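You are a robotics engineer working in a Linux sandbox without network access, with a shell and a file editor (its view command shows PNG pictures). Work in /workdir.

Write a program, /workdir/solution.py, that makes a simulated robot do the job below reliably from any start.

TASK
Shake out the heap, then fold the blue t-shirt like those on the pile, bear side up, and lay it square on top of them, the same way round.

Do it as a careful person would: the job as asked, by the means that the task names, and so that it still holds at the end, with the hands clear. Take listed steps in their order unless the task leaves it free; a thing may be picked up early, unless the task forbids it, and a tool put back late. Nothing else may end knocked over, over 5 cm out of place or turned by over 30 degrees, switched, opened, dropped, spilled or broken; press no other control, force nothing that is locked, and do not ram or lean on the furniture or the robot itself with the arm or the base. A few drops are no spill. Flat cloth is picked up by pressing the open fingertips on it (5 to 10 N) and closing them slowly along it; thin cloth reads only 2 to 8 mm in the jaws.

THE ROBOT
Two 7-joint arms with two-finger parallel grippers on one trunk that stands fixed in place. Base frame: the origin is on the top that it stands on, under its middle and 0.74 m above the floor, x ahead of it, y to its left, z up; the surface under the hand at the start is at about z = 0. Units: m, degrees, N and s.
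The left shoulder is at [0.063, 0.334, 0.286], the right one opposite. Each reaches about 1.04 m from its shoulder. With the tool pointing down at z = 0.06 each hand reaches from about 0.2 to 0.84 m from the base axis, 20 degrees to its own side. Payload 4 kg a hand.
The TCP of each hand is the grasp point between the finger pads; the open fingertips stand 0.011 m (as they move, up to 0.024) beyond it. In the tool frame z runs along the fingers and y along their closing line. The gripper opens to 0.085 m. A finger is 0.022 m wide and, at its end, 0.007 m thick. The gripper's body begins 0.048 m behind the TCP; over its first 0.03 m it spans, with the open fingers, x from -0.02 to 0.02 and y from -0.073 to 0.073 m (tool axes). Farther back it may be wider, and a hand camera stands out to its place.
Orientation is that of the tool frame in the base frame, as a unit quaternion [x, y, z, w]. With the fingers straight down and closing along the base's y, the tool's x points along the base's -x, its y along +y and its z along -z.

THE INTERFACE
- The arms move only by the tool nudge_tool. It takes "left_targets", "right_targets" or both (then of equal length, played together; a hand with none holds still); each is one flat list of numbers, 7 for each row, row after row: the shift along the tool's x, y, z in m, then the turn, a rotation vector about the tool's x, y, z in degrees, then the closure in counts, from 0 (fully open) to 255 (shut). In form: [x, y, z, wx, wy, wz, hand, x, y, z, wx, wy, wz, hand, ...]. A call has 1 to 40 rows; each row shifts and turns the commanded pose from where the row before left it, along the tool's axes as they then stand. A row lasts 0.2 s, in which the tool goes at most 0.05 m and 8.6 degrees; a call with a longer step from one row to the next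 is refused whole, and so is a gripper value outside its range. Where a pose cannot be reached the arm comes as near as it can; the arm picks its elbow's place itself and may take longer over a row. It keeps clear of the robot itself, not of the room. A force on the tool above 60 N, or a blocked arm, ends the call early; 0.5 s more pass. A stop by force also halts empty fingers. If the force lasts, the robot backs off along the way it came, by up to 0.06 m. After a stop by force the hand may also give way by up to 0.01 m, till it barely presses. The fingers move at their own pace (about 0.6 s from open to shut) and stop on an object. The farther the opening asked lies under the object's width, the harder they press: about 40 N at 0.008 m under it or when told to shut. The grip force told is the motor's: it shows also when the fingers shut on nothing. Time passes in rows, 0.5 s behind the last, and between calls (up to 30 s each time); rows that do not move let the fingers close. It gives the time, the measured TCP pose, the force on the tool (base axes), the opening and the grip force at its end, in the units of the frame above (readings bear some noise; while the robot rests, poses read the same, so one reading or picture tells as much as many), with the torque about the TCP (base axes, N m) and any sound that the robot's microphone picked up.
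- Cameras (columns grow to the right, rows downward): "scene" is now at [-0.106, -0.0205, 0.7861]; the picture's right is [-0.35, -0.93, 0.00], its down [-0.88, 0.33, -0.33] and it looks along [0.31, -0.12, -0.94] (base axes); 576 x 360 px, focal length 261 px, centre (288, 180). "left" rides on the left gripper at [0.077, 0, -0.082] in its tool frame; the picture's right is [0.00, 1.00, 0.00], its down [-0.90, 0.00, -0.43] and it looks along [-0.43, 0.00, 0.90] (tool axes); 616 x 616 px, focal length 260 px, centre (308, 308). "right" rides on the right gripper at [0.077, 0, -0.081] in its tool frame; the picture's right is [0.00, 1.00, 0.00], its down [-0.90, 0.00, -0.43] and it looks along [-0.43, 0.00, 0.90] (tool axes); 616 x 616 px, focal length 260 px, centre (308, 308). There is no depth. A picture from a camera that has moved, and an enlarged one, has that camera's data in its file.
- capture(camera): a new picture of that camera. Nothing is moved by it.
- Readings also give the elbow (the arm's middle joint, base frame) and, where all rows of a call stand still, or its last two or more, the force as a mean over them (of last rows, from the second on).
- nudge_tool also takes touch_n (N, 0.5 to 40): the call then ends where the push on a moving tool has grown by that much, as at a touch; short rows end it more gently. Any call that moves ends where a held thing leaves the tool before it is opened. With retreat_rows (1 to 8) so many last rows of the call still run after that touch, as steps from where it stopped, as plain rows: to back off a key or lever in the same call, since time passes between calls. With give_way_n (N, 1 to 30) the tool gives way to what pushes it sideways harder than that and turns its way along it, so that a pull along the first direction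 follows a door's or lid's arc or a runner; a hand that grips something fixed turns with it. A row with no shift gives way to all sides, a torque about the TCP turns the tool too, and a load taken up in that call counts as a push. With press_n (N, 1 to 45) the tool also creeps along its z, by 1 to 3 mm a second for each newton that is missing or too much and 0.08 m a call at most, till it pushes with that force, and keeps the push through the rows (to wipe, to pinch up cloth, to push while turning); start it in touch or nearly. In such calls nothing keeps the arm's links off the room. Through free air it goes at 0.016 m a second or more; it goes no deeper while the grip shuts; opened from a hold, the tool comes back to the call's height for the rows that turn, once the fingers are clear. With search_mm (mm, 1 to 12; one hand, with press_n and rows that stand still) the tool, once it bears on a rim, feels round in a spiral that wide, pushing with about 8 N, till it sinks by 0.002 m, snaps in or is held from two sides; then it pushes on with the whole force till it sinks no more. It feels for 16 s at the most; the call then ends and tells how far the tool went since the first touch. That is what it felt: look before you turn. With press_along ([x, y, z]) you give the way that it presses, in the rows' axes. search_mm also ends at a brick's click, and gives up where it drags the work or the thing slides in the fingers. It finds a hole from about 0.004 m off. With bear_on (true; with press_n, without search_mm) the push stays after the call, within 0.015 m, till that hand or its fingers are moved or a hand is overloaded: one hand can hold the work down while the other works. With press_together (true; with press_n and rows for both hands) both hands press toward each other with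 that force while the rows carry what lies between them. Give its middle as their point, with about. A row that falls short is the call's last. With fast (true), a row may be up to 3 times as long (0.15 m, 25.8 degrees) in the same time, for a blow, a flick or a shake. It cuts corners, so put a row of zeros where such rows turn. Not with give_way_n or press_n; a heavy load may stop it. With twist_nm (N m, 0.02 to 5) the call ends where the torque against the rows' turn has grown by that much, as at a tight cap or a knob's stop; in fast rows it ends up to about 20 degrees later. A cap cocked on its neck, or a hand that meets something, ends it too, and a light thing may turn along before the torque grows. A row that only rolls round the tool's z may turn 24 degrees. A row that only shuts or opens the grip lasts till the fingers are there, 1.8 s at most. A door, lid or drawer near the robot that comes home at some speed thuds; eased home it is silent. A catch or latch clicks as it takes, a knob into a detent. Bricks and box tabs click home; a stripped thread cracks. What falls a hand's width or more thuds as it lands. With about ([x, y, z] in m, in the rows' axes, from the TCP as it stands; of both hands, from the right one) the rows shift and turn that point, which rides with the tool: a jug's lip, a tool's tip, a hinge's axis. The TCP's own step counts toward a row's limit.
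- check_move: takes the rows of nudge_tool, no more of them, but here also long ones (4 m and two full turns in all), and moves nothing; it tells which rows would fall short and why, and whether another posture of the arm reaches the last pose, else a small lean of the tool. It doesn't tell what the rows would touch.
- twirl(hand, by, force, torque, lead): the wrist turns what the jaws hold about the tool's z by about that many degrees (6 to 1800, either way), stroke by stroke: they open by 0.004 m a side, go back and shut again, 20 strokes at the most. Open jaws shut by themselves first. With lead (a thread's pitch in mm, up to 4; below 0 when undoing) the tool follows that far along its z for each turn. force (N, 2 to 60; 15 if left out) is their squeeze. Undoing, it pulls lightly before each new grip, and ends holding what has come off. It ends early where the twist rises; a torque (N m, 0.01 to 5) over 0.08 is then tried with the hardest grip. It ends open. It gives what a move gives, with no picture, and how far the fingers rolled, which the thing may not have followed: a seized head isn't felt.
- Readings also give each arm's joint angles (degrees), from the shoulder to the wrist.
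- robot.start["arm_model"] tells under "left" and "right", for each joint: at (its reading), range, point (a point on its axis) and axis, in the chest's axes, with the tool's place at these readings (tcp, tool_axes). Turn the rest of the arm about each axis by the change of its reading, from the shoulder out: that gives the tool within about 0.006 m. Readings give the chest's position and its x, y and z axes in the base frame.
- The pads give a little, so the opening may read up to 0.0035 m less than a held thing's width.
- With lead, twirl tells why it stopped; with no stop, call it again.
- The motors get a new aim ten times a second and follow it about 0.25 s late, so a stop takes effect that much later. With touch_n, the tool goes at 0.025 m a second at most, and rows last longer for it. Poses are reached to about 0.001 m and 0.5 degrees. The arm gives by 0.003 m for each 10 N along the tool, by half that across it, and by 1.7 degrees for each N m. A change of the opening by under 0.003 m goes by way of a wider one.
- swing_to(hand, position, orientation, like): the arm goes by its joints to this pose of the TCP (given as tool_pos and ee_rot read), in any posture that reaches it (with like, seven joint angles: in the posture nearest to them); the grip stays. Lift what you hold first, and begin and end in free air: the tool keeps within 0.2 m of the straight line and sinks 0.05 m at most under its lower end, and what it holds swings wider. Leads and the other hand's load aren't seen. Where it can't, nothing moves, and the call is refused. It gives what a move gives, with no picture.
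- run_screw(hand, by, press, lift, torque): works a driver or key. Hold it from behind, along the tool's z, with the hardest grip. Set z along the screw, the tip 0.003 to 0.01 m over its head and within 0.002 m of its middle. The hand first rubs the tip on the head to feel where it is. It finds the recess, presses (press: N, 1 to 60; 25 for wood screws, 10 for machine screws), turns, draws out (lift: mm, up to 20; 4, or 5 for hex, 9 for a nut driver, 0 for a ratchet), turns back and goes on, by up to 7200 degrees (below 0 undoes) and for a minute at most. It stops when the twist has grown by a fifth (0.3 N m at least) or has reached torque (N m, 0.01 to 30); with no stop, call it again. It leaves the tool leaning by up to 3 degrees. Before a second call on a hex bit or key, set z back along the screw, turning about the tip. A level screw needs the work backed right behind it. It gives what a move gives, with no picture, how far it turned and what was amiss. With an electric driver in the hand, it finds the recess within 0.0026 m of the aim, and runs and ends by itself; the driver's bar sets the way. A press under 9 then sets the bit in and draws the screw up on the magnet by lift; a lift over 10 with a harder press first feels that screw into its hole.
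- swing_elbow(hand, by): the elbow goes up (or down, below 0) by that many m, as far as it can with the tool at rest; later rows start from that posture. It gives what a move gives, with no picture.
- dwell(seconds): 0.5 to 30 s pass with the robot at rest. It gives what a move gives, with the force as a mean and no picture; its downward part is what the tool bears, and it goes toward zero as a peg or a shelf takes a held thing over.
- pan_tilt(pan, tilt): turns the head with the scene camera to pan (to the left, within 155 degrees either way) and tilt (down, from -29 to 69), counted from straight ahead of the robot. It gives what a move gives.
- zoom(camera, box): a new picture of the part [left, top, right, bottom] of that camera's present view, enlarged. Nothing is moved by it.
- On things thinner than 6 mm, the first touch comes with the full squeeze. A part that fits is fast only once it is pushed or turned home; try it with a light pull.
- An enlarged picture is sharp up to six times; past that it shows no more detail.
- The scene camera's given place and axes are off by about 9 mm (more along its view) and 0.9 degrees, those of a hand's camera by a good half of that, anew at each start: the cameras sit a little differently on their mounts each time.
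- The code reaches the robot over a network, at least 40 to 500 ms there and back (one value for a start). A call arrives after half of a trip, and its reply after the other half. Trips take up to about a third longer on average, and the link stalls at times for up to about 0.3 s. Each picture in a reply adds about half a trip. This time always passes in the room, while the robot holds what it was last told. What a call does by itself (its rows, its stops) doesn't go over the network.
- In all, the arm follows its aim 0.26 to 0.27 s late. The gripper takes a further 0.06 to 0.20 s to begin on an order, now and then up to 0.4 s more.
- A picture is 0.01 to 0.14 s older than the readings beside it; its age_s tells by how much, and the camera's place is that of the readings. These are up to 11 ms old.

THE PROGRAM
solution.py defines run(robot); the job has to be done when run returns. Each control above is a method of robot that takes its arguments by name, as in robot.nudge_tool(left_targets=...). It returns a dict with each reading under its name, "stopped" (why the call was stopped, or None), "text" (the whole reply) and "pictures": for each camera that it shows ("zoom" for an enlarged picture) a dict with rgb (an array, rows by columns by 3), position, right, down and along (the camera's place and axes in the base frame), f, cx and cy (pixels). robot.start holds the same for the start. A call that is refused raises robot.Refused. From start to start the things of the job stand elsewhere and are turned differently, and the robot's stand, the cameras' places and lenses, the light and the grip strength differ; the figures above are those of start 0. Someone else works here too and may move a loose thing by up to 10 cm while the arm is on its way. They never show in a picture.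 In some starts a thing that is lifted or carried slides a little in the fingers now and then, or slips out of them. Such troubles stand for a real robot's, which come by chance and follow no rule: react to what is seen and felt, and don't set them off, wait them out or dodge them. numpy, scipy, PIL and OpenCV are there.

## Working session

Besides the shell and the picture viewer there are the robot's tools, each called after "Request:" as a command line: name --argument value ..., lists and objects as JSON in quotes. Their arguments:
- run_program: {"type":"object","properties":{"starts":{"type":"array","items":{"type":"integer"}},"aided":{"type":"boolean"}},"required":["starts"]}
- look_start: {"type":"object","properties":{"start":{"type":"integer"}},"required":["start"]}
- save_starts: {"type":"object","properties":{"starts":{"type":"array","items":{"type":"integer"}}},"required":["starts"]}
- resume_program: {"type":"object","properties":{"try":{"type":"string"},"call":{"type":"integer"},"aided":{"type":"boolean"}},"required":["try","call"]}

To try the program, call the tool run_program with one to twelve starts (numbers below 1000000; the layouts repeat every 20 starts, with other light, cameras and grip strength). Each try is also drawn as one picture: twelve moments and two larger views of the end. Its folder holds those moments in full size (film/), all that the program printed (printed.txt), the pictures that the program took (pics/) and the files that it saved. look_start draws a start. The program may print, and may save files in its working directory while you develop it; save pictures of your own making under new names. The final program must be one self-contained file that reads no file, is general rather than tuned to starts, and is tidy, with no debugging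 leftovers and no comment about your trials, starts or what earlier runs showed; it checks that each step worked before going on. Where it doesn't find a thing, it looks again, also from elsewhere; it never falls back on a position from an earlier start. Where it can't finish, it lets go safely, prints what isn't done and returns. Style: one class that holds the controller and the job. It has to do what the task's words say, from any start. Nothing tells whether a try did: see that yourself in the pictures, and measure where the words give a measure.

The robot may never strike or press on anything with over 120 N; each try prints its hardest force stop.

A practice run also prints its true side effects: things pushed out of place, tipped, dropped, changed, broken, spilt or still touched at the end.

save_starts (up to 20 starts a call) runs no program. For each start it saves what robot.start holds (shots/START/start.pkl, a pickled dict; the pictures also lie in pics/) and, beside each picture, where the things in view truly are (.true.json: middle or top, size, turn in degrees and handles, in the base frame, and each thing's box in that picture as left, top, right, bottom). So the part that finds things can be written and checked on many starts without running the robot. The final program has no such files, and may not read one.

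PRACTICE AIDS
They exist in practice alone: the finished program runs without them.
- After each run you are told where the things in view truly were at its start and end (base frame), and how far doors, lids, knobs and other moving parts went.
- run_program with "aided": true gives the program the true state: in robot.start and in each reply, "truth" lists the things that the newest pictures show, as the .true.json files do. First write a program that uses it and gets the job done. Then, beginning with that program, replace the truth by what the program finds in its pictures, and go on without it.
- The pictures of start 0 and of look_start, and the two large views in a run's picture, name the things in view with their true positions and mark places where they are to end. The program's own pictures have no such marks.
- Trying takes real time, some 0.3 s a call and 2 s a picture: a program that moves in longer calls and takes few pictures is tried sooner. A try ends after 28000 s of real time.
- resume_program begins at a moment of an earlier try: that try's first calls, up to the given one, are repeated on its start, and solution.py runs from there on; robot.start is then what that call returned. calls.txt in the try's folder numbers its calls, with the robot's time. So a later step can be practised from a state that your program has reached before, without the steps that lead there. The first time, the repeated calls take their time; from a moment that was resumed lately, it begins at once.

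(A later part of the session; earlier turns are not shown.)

View /workdir/pics/a.png

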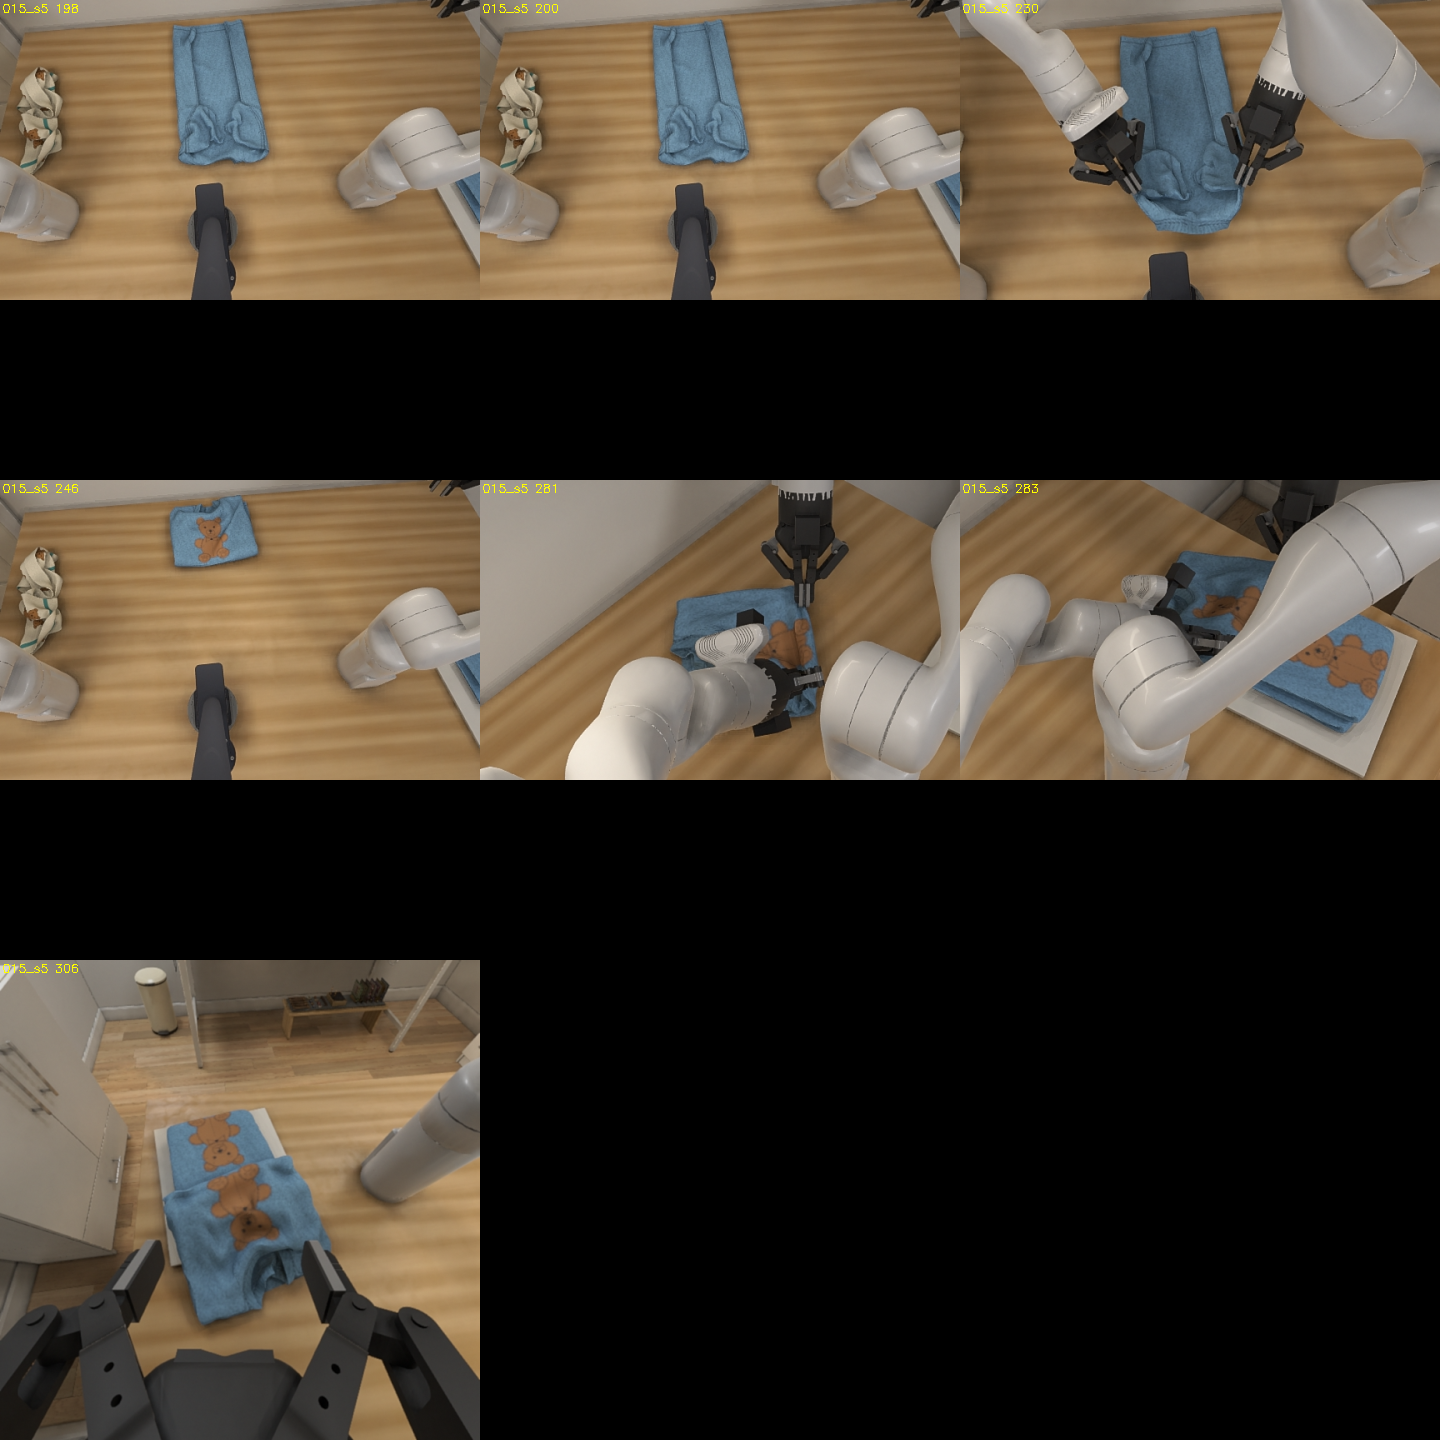

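```bash
cd /workdir && ls . src dev && cat build.sh && cat src/00_head.py src/init.txt && cat src/20_motion.py
```

```text
.:
build.sh
dev
pics
runs
shots
solution.py
src
start0

dev:
base.py
core.py
devtools.py
e1.py
e10.py
e11.py
e2.py
e3.py
e4.py
e5.py
e6.py
e7.py
e8.py
e9.py
fake.py
kin.py
lg.sh
maps.py
pics.py
piles.py
st.sh
state.py
t.py
util.py
x.py

src:
00_head.py
20_motion.py
30_vision.py
40_handle.py
init.txt
#!/bin/bash
# usage: build.sh [experiment file]; without one the final program is built
cd /workdir
python3 - "$@" <<'P'
import sys,glob,pickle
s=''.join(open(f).read() for f in sorted(glob.glob('src/[0-8]*.py')))
try: init=open('src/init.txt').read()
except FileNotFoundError: init=''
s=s.replace('#INIT\n',init).rstrip('\n')+'\n'
open('dev/core.py','w').write(s)
if len(sys.argv)>1:
    s+=open('dev/devtools.py').read().replace('__ARM__',repr(pickle.load(open('shots/0/start.pkl','rb'))['arm_model']))+''.join(open(f).read() for f in sys.argv[1:])
else: s+='\n\ndef run(robot):\n    ShirtFolder(robot).run()\n'
open('solution.py','w').write(s)
compile(s,'solution.py','exec')
P
"""Shake out a crumpled t-shirt, fold it like those on the pile and stack it on them."""
import itertools

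import cv2
import numpy as np
from scipy import ndimage, optimize
from scipy.spatial import cKDTree
from scipy.spatial.transform import Rotation

LEFT, RIGHT = HANDS = ("left", "right")
OTHER = {LEFT: RIGHT, RIGHT: LEFT}
SIDE = {LEFT: 1, RIGHT: -1}
UP = np.array([0.0, 0.0, 1.0])
OPEN, AJAR, SHUT = 0, 140, 255
FINGERTIP = 0.023  # how far the nearly shut fingers stand out beyond the TCP

# The flat shirt: its width, its length, and how far its armpits are from the hem.
WIDTH, LENGTH, ARMPIT = 0.312, 0.425, 0.24
PILE_WIDTH, PILE_LENGTH, PILE_TOP = 0.189, 0.229, 0.051
TAB = 0.026  # how much of an edge the jaws take in

# The shelf that overhangs the table: how far it stands out of the wall, and its underside.
SHELF_DEPTH, SHELF_Z = 0.30, 0.645
# Balls that wrap an arm: (from joint, to joint, share of the way, radius) ...
ARM_BALLS = [(0, 1, -0.7, 0.05), (0, 1, 0.0, 0.05), (0, 1, 1.0, 0.075),
             (1, 3, 0.25, 0.06), (1, 3, 0.45, 0.052), (1, 3, 0.65, 0.052), (1, 3, 0.83, 0.062),
             (1, 3, 1.0, 0.07), (3, 5, 0.2, 0.06), (3, 5, 0.4, 0.052), (3, 5, 0.6, 0.045),
             (3, 5, 0.8, 0.046), (3, 5, 1.0, 0.052), (5, 6, 0.4, 0.045), (5, 6, 0.8, 0.042)]
# ... and its gripper with the cameras: (x, y, z in the tool frame, radius).
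HAND_BALLS = np.array([(0, 0, -0.135, 0.043), (0, 0, -0.085, 0.04), (0.05, 0.025, -0.15, 0.028),
                       (0.05, -0.025, -0.15, 0.028), (0.08, 0, -0.092, 0.026),
                       (-0.052, 0, -0.115, 0.026), (0, 0.03, -0.055, 0.026),
                       (0, -0.03, -0.055, 0.026), (0, 0, -0.012, 0.016)])
RADII = np.r_[[ball[3] for ball in ARM_BALLS], HAND_BALLS[:, 3]]
# The post that carries the head, with its foot plate: (x, y, z, radius).
POST = np.array([(0, 0, 0.03, 0.055), (0.05, 0, 0.09, 0.04), (-0.06, 0, 0.08, 0.05)]
                + [(-0.02 * i, 0, 0.12 + 0.09 * i, 0.05) for i in range(8)]
                + [(-0.14, 0, 0.86, 0.13)])

# Maps of the table are indexed [x, y]: their cell size, first cell and shape.
CELL, ORIGIN, MAP_SHAPE = 0.002, np.array([-0.26, -0.9]), (560, 780)
GRID = ORIGIN + CELL * np.moveaxis(np.indices(MAP_SHAPE), 0, -1)


class Trouble(Exception):
    """A step did not work out."""


def unit(vector):
    return np.asarray(vector, float) / np.linalg.norm(vector)


def at(place, z):
    """The point at height z over a place on the table."""
    return np.array([place[0], place[1], z], float)


def course(degrees):
    return np.array([np.cos(np.radians(degrees)), np.sin(np.radians(degrees))])


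def bearing(vector):
    return float(np.degrees(np.arctan2(vector[1], vector[0])))


def wrap(degrees):
    return (degrees + 180) % 360 - 180


def spot(frame, along, across):
    """A place given along, and to the left of, a frame (origin, direction) on the table."""
    origin, (x, y) = frame
    return origin + np.multiply.outer(along, [x, y]) + np.multiply.outer(across, [-y, x])


def within(frame, places):
    """How far places lie along, and to the left of, a frame."""
    origin, (x, y) = frame
    return (places - origin) @ [x, y], (places - origin) @ [-y, x]


def aim(heading, lean=0.0, roll=0.0):
    """Tool axes with the fingers leaned from straight down toward a heading.

    With no roll the hand's camera is on the heading's side and the jaws close across it.
    """
    turn = Rotation.from_euler("ZYZ", [heading, -lean, roll], degrees=True)
    return turn.as_matrix() @ np.diag([1.0, -1.0, -1.0])


def turn_between(start, end):
    """Rotation vector, in the axes of start, that turns start into end."""
    return Rotation.from_matrix(np.swapaxes(start, -1, -2) @ end).as_rotvec()


def project(picture, points):
    rays = np.asarray(points) - picture["position"]
    depth = np.maximum(rays @ picture["along"], 1e-6)
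    return np.stack([picture["cx"] + picture["f"] * (rays @ picture["right"]) / depth,
                     picture["cy"] + picture["f"] * (rays @ picture["down"]) / depth], -1)


def colours_at(picture, points):
    """What a picture shows at a 2-D array of points; black where they are out of view."""
    pixels = np.clip(project(picture, points) - 0.5, -9, 9999).astype(np.float32)
    return cv2.remap(np.ascontiguousarray(picture["rgb"]), pixels, None, cv2.INTER_LINEAR)


def from_above(picture, z=0.0):
    return colours_at(picture, np.dstack([GRID, np.full(MAP_SHAPE, z)]))


def sample(field, places):
    cells = np.moveaxis((np.asarray(places) - ORIGIN) / CELL, -1, 0)
    return ndimage.map_coordinates(field, cells, output=float, order=1, mode="nearest")


def disc(radius):
    return cv2.getStructuringElement(cv2.MORPH_ELLIPSE, (2 * radius + 1, 2 * radius + 1))


def morph(mask, operation, radius):
    return cv2.morphologyEx(mask.astype(np.uint8), operation, disc(radius)) > 0


def largest(mask):
    labels, count = ndimage.label(mask)
    return labels == 1 + np.bincount(labels.ravel())[1:].argmax() if count else mask


def resample(polygon, step):
    """Evenly spaced points round a closed polygon."""
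    closed = np.vstack([polygon, polygon[:1]])
    length = np.r_[0, np.cumsum(np.linalg.norm(np.diff(closed, axis=0), axis=1))]
    marks = np.arange(0, length[-1], step)
    return np.stack([np.interp(marks, length, column) for column in closed.T], 1)


def outline_of(mask):
    """The rim of a mask as places 4 mm apart, counter-clockwise."""
    rims, _ = cv2.findContours(mask.astype(np.uint8), cv2.RETR_EXTERNAL, cv2.CHAIN_APPROX_NONE)
    rim = ORIGIN + CELL * max(rims, key=len)[:, 0, ::-1]
    if cv2.contourArea(rim.astype(np.float32), oriented=True) < 0:
        rim = rim[::-1]
    return resample(ndimage.gaussian_filter1d(rim, 1.0, axis=0, mode="wrap"), 0.004)


def corners_of(outline):
    """The points that stick out of an outline: (tip, direction into the cloth, sharpness)."""
    ahead, behind = (np.roll(outline, shift, 0) - outline for shift in (-7, 7))
    bend = np.degrees(np.arctan2(behind[:, 1] * ahead[:, 0] - behind[:, 0] * ahead[:, 1],
                                 -(ahead * behind).sum(1)))
    peaks = (bend == ndimage.maximum_filter1d(bend, 13, mode="wrap")) & (bend > 35)
    return [(outline[k], unit(unit(ahead[k]) + unit(behind[k])), bend[k])
            for k in np.flatnonzero(peaks)]


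        self.mount = np.zeros(6)
        self.wood = None
        self.pile = None
class ShirtFolder:
    """The controller of both arms and the job that they do."""

    def __init__(self, robot):
        self.robot = robot
        self.state = dict(robot.start)
        self.arms = {hand: self.arm_model(hand) for hand in HANDS}
        self.goal = {hand: self.measured(hand) for hand in HANDS}
        self.grip = {hand: OPEN for hand in HANDS}
        self.random = np.random.default_rng(0)
        self.wall = None
#INIT

    # ------------------------------------------------------------------ readings

    def call(self, name, **arguments):
        reply = getattr(self.robot, name)(**arguments)
        self.state.update(reply)
        return reply

    def measured(self, hand):
        return (np.array(self.state[hand + "_tool_pos"]),
                Rotation.from_quat(self.state[hand + "_ee_rot"]).as_matrix())

    def joints(self, hand):
        return np.radians(self.state[hand + "_joint angles"])

    def fingertips(self, hand):
        return self.goal[hand][0] + FINGERTIP * self.goal[hand][1][:, 2]

    def holds(self, hand):
        return self.grip[hand] == SHUT and self.state[hand + "_gripper_width"] > 0.0008

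    # ------------------------------------------------------------------ kinematics

    def arm_model(self, hand):
        model, chest = self.state["arm_model"][hand], np.array(self.state["chest position"])
        axes = np.array([unit(axis) for axis in model["axis"]])
        cross = np.array([np.cross(np.eye(3), axis) for axis in axes])
        return dict(at=np.radians(model["at"]), range=np.radians(model["range"]).T, axes=axes,
                    cross=cross, points=model["point"] + chest, tcp=model["tcp"] + chest,
                    tool=Rotation.from_matrix(np.transpose(model["tool_axes"])).as_matrix())

    def forward(self, hand, postures):
        """Tool place, tool axes, joint points and joint axes for rows of joint angles."""
        arm = self.arms[hand]
        change = (postures - arm["at"])[..., None, None]
        turns = (np.eye(3) + np.sin(change) * arm["cross"]
                 + (1 - np.cos(change)) * (arm["cross"] @ arm["cross"]))
        turn, shift = np.tile(np.eye(3), (len(postures), 1, 1)), 0.0
        points, axes = [], []
        for joint, point in enumerate(arm["points"]):
            points.append(turn @ point + shift)
            axes.append(turn @ arm["axes"][joint])
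            turn = turn @ turns[:, joint]
            shift = points[-1] - turn @ point
        return turn @ arm["tcp"] + shift, turn @ arm["tool"], np.stack(points, 1), np.stack(axes, 1)

    def inverse(self, hand, postures, pose, rounds):
        """Bring postures to a pose with the least joint motion, as the arm does itself."""
        for _ in range(rounds):
            place, tool, points, axes = self.forward(hand, postures)
            error = np.c_[pose[0] - place,
                          Rotation.from_matrix(pose[1] @ tool.swapaxes(1, 2)).as_rotvec()]
            slope = np.concatenate([np.cross(axes, place[:, None] - points), axes], 2)
            normal = slope.swapaxes(1, 2) @ slope + 1e-4 * np.eye(6)
            step = (slope @ np.linalg.solve(normal, error[..., None]))[..., 0]
            postures = postures + step / np.maximum(1, np.abs(step).max(1, keepdims=True) / 0.4)
        return postures, np.abs(error).max(1) < 0.003

    def postures_for(self, hand, pose):
        """Many different postures that reach a pose, all with the shoulder bent forward."""
        low, high = self.arms[hand]["range"]
        seeds = np.vstack([self.joints(hand), self.random.uniform(low, high, (250, 7))])
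        found, reached = self.inverse(hand, seeds, pose, 30)
        found = found[reached]
        for joint in (1, 3):
            found[found[:, joint] < 0] = self.mirrored(found[found[:, joint] < 0], joint)
        found = np.radians(wrap(np.degrees(np.vstack([found, self.mirrored(found, 5)]))))
        if len(found):
            found = self.inverse(hand, found, pose, 4)[0]
        found = found[((found > low) & (found < high)).all(1) & self.bent(found)]
        return found[np.unique(np.round(found / 0.25), axis=0, return_index=True)[1]]

    @staticmethod
    def bent(postures):
        """Whether shoulder and wrist are far enough from straight for a swing to end there."""
        return (np.abs(postures[..., 1]) > 0.15) & (np.abs(postures[..., 5]) > 0.5)

    @staticmethod
    def mirrored(postures, joint):
        """The same arm shapes with one hinge bent the other way round."""
        postures = postures.copy()
        postures[:, joint] *= -1
        postures[:, [joint - 1, joint + 1]] += np.pi
        return postures

    def balls(self, hand, postures):
        place, tool, points, _ = self.forward(hand, postures.reshape(-1, 7))
        arm = [points[:, a] + share * (points[:, b] - points[:, a]) for a, b, share, _ in ARM_BALLS]
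        gripper = place[:, None] + HAND_BALLS[:, :3] @ tool.swapaxes(1, 2)
        return np.concatenate([np.stack(arm, 1), gripper], 1).reshape(*postures.shape[:-1], -1, 3)

    @staticmethod
    def gap(balls, radii, others, other_radii):
        square = ((balls ** 2).sum(-1)[..., :, None] + (others ** 2).sum(-1)[..., None, :]
                  - 2 * balls @ others.swapaxes(-1, -2))
        return (np.sqrt(np.abs(square)) - radii[:, None] - other_radii).min((-1, -2))

    def shelf_gaps(self, balls):
        ahead, under = self.wall - SHELF_DEPTH - balls[..., 0], SHELF_Z - balls[..., 2]
        return (np.hypot(np.maximum(ahead, 0), np.maximum(under, 0))
                + np.minimum(np.maximum(ahead, under), 0) - RADII)

    def margin(self, hand, postures, floor=0.0, berth=0.0):
        """Room to spare (m) from the furniture, the robot and the ends of the joints' ranges.

        The hand is to stay above floor, and berth is added to the room kept from the robot.
        """
        balls = self.balls(hand, postures)
        low, high = self.arms[hand]["range"]
        height, wrist = balls[..., 2] - RADII, len(ARM_BALLS) - 3
        return np.min([
            self.shelf_gaps(balls).min(-1) - 0.015,
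            (self.wall - balls[..., 0] - RADII).min(-1) - 0.012,
            (1.08 - np.abs(balls[..., 1]) - RADII).min(-1),
            (0.5 + balls[..., 0]).min(-1),
            height[..., 3:wrist + 1].min(-1) - 0.08,
            2 * (height[..., wrist:].min(-1) - floor),
            self.gap(balls, RADII, POST[:, :3], POST[:, 3]) - 0.01 - 2 * berth,
            self.gap(balls[..., wrist:, :], RADII[wrist:], balls[..., :6, :], RADII[:6])
            - 0.015 - berth,
            0.15 * (np.minimum(postures - low, high - postures).min(-1) - 0.05)], axis=0)

    def arm_gap(self, balls, others):
        return self.gap(balls, RADII, others, RADII) - 0.015

    # ------------------------------------------------------------------ moves by the joints

    def route(self, hand, end, wanted):
        """Postures that lead through free air to the given one (a two-sided random tree).

        The way keeps the wanted margin, except close to an end that has less itself.
        """
        start = self.joints(hand)
        ends = np.array([start, end])
        other = self.balls(OTHER[hand], self.joints(OTHER[hand]))

        def room(postures):
            return np.minimum(self.margin(hand, postures, floor=0.10, berth=wanted),
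                              self.arm_gap(self.balls(hand, postures), other))

        def free(a, b):
            line = np.linspace(a, b, int(np.abs(b - a).max() / 0.05) + 2)
            asked = at_ends + 0.03 * np.abs(line[:, None] - ends).max(2)
            return (room(line) >= np.minimum(asked.min(1), wanted)).all()

        def nearest(tree, posture):
            return min(tree, key=lambda path: np.linalg.norm(path[-1] - posture))

        at_ends = room(ends) - 0.008
        if free(start, end):
            return [end]
        trees, routes = ([[start]], [[end]]), []
        for attempt in range(2500):
            spread = self.random.normal(0, min(0.3 + attempt / 100, 1.5), 7)
            target = start + self.random.random() * (end - start) + spread
            branch = nearest(trees[attempt % 2], target)
            step = target - branch[-1]
            new = branch[-1] + step / max(1, np.linalg.norm(step) / self.random.uniform(0.4, 2))
            if self.bent(new) and free(branch[-1], new):
                trees[attempt % 2].append(branch + [new])
                rest = nearest(trees[1 - attempt % 2], new)
                if free(new, rest[-1]):
                    routes.append((branch + [new] + rest[::-1])[::-1 if attempt % 2 else 1])
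            if len(routes) >= 6:
                break
        if not routes:
            raise Trouble(f"the {hand} arm has no free way")
        path = min(routes, key=lambda way: np.abs(np.diff(way, axis=0)).max(1).sum())
        short, index = [], 0
        while index < len(path) - 1:
            index = next(k for k in range(len(path) - 1, index, -1)
                         if k == index + 1 or free(path[index], path[k]))
            short.append(path[index])
        return short

    def swing(self, hand, end):
        """Go straight in joint space, in pieces short enough to be played as they are."""
        posture = self.joints(hand)
        line = np.linspace(posture, end, 60)[1:-1]
        line = np.vstack([line[self.bent(line)], end])
        while len(line):
            index = max((np.abs(line - posture)[:, :6].max(1) < 0.65).sum(), 1)
            posture, line = line[index - 1], line[index:]
            place, tool, _, _ = self.forward(hand, posture[None])
            try:
                reply = self.call("swing_to", hand=hand, position=place[0].tolist(),
                                  orientation=Rotation.from_matrix(tool[0]).as_quat().tolist(),
                                  like=np.degrees(posture).tolist())
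            except self.robot.Refused as refusal:
                raise Trouble(f"the {hand} arm cannot swing: {refusal}") from refusal
            self.goal[hand] = self.measured(hand)
            if reply["stopped"]:
                raise Trouble(reply["stopped"])
            if np.abs(self.balls(hand, self.joints(hand)) - self.balls(hand, posture)).max() > 0.055:
                raise Trouble(f"the {hand} arm took another posture")

    def travel(self, hand, end):
        for wanted in (0.025, 0.025, 0.025, 0.015, 0.015, 0.005):
            try:
                for posture in self.route(hand, end, wanted):
                    self.swing(hand, posture)
                return
            except Trouble as trouble:
                failure = trouble
        raise failure

    def duck(self, hand):
        """Draw an arm that stands close under the shelf away from it."""
        def nearness(postures):
            return np.exp(-self.shelf_gaps(self.balls(hand, postures)) / 0.02).sum(-1)

        posture = start = self.joints(hand)
        for _ in range(40):
            if self.shelf_gaps(self.balls(hand, posture)).min() > 0.04:
                break
            slope = nearness(posture + 0.01 * np.eye(7)) - nearness(posture)
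            posture = posture - 0.02 * unit(slope)
        if posture is not start:
            self.swing(hand, posture)

    # ------------------------------------------------------------------ moves of the tools

    def trace(self, start, way, pace):
        """Cut a way into rows of (place, axes, closure) for each hand.

        A way is a list of stations {hand: (place, axes, closure)}; what is None or left out
        stays as it was, and "rows" sets the least number of rows to a station.
        """
        rows = {hand: [(*start[hand][:2], self.grip[hand])]
                for hand in HANDS if any(hand in station for station in way)}
        for station in way:
            count, legs = station.get("rows", 1), {}
            for hand, done in rows.items():
                given = (*station.get(hand, ()), None, None, None)
                place, axes, grip = (old if new is None else new for old, new in zip(done[-1], given))
                shift, turn = place - done[-1][0], turn_between(done[-1][1], axes)
                legs[hand] = shift, turn, grip - done[-1][2]
                count = max(count, int(np.linalg.norm(shift) / station.get("pace", pace)) + 1,
                            int(np.linalg.norm(turn) / np.radians(8)) + 1)
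            for hand, (shift, turn, closing) in legs.items():
                place, axes, grip = rows[hand][-1]
                rows[hand] += [(place + share * shift,
                                axes @ Rotation.from_rotvec(share * turn).as_matrix(),
                                grip + share * closing) for share in np.arange(1, count + 1) / count]
        return rows

    def rehearse(self, hand, postures, rows):
        """Play rows from several postures: the postures passed and the least margin of each."""
        passed, sound = [postures], np.ones(len(postures), bool)
        for row in rows[1:]:
            postures, reached = self.inverse(hand, postures, row, 3)
            sound &= reached & (np.abs(postures - passed[-1]).max(1) < 0.6)
            passed.append(postures)
        passed = np.array(passed)
        return passed, np.where(sound, self.margin(hand, passed[1:]).min(0), -1.0)

    def choose(self, options, rows):
        """The postures to start from that leave most room all along the rows, and that room."""
        picks = {}
        for hand in HANDS:
            now = self.joints(hand)
            if hand not in rows:
                picks[hand] = [(now, self.balls(hand, now), 1.0, 0.0)]
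                continue
            if not len(options[hand]):
                return None, -1.0
            passed, room = self.rehearse(hand, options[hand], rows[hand])
            effort = 0.004 * np.abs(options[hand] - now).max(1)
            best = np.argsort(effort - np.minimum(room, 0.035))[:8]
            picks[hand] = [(passed[0, k], self.balls(hand, passed[1:, k]), room[k], effort[k])
                           for k in best]
        pairs = [(min(left[2], right[2], self.arm_gap(left[1], right[1]).min()), left, right)
                 for left in picks[LEFT] for right in picks[RIGHT]]
        room, left, right = max(pairs, key=lambda p: min(p[0], 0.035) - p[1][3] - p[2][3])
        return {hand: pick[0] for hand, pick in zip(HANDS, (left, right)) if hand in rows}, room

    def plan(self, way):
        """Postures at the first station of a way from which all of it can be played."""
        rows = self.trace(way[0], way, 0.045)
        options = {}
        for hand in rows:
            found = self.postures_for(hand, way[0][hand])
            options[hand] = found[self.margin(hand, found) > 0] if len(found) else found
        return self.choose(options, rows)

    def approach(self, ways):
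        """Bring the empty hands to the start of the first way that has room; tell its index."""
        tried = []
        for index, way in enumerate(ways):
            postures, room = self.plan(way)
            tried.append((room, index, postures, way))
            if room > 0.012:
                break
        room, index, postures, way = max(tried, key=lambda entry: entry[0], default=(-1,) * 4)
        if room < 0:
            raise Trouble("the arms have no room for the next move")
        order = sorted(postures, reverse=True, key=lambda hand: self.arm_gap(
            self.balls(hand, postures[hand]), self.balls(OTHER[hand], self.joints(OTHER[hand]))))
        for hand in order:
            self.travel(hand, postures[hand])
            if room < 0.025:
                self.set_elbow(hand, postures[hand])
        return index

    def elbow_rise(self, hand, postures):
        """How much higher the elbow is in other postures; 0 where it would go more sideways."""
        elbows = self.forward(hand, np.vstack([self.joints(hand), postures]))[2][:, 3]
        shifts = elbows[1:] - elbows[0]
        return shifts[:, 2] * (np.abs(shifts[:, 2]) > 0.4 * np.linalg.norm(shifts, axis=1))

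    def set_elbow(self, hand, posture):
        rise = float(self.elbow_rise(hand, posture)[0])
        if abs(rise) > 0.008:
            self.call("swing_elbow", hand=hand, by=rise)

    def make_room(self, rows):
        """Swing the elbows, with the tools at rest, if the rows cannot be played otherwise."""
        if self.choose({hand: self.joints(hand)[None] for hand in rows}, rows)[1] > -0.004:
            return
        options = {}
        for hand in rows:
            now = self.joints(hand)
            near, reached = self.inverse(hand, now + self.random.normal(0, 0.4, (50, 7)),
                                         self.goal[hand], 12)
            near = near[reached & (np.abs(near - now).max(1) < 0.7) & (self.elbow_rise(hand, near) != 0)]
            options[hand] = np.vstack([now, near])
        postures, room = self.choose(options, rows)
        if room < -0.01:
            raise Trouble("the arms have no room to go on")
        for hand, posture in postures.items():
            self.set_elbow(hand, posture)

    def move(self, *way, pace=0.04, **options):
        """Play a way with the tools, after checking it for the whole of both arms."""
        self.make_room(self.trace(self.goal, way, pace))
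        rows = self.trace(self.goal, way, pace)
        for first in range(0, len(next(iter(rows.values()))) - 1, 40):
            targets = {}
            for hand in rows:
                part = rows[hand][first:first + 41]
                targets[hand + "_targets"] = [
                    float(number) for a, b in zip(part, part[1:]) for number in
                    (*(b[0] - a[0]) @ a[1], *np.degrees(turn_between(a[1], b[1])), round(b[2]))]
                self.goal[hand], self.grip[hand] = part[-1][:2], round(part[-1][2])
            stopped = self.call("nudge_tool", **targets, **options)["stopped"]
            astray = [hand for hand in rows
                      if np.linalg.norm(self.measured(hand)[0] - self.goal[hand][0]) > 0.012]
            feeling = "press_n" in options or "touch_n" in options
            for hand in rows if stopped or feeling else astray:
                self.goal[hand] = self.measured(hand)
            if stopped and "touch_n" in options:
                return stopped
            if stopped or (astray and not feeling):
                raise Trouble(stopped or f"the {astray[0]} hand fell short")
        return None

    def park(self, *hands):
        """Go beside the work and out of the head camera's view, the wrist bent as it is."""
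        for hand in hands or HANDS:
            pose = np.array([self.wall - 0.18, 0.56 * SIDE[hand], 0.2]), aim(-135 * SIDE[hand])
            if np.linalg.norm(self.goal[hand][0] - pose[0]) > 0.03:
                now = self.joints(hand)
                rest = self.inverse(hand, np.radians([[-70.0, 65, -95, 100, 65, 90, 100]]), pose, 20)[0][0]
                if now[5] < 0:
                    rest[4:6] = rest[4] - np.pi, -rest[5]
                self.travel(hand, np.r_[rest[:6], np.clip(now[6], -2, 2)])

    def easy(self, hand, place, heading, partner=None, level=False):
        """A pose with the fingertips at a place, leaned no more than hand and wrist need to have room.

        The camera is toward the heading; level keeps both fingertips at one height, and
        partner is where the other hand is meanwhile.
        """
        toward = np.radians(heading + np.arange(0, 360, 180 if level else 10))[:, None]
        lean = np.radians(np.arange(0, 46 if level or place[2] < 0.06 else 92, 3))
        turns = Rotation.from_rotvec(np.stack(np.broadcast_arrays(
            lean * np.sin(toward), -lean * np.cos(toward), 0), -1).reshape(-1, 3))
        axes = turns.as_matrix() @ aim(heading)
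        model = np.vstack([HAND_BALLS, (0, 0, -0.22, 0.045), (0, 0, -0.31, 0.075)])
        balls, radii = place + (model[:, :3] - FINGERTIP * UP) @ axes.swapaxes(1, 2), model[:, 3]
        wrist, shoulder = balls[:, -1], self.arms[hand]["points"][1]
        stretch = np.linalg.norm(wrist - shoulder, axis=1)
        columns = np.vstack([POST] + [(*arm["points"][1, :2], z, 0.065)
                                      for arm in self.arms.values() for z in (0.05, 0.15, 0.25)])
        lacks = [0.32 - stretch, stretch - 0.66, 8 * (stretch - 0.705), wrist[:, 2] - 0.535,
                 np.minimum(0.2 - wrist[:, 0], 0.5 - np.abs(wrist[:, 1])),
                 0.2 - np.linalg.norm((wrist - shoulder)[:, :2], axis=1),
                 3 * ((balls[..., 0] + radii).max(1) + 0.04 - self.wall),
                 3 * (0.008 - (balls[..., 2] - radii).min(1)),
                 2 * (0.05 - self.gap(balls, radii, columns[:, :3], columns[:, 3]))]
        if partner is not None:
            away = unit(unit((place - partner)[:2]) + [0, 0.7 * SIDE[hand] * (not level)])
            lacks.append(0.06 - ((balls - (place + partner) / 2)[..., :2] @ away - radii).min(1))
        cost = ((np.maximum(lacks, 0) ** 2).sum(0) + 0.0006 * turns.magnitude() ** 2
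                + 0.03 * place[2] * ((wrist[:, :2] - [0.4, 0.6 * SIDE[hand]]) ** 2).sum(1))
        best = axes[cost.argmin()]
        return place - FINGERTIP * best[:, 2], best

    def station(self, places, headings, level=False):
        return {hand: self.easy(hand, place, headings[hand], places.get(OTHER[hand]), level)
                for hand, place in places.items()}
```

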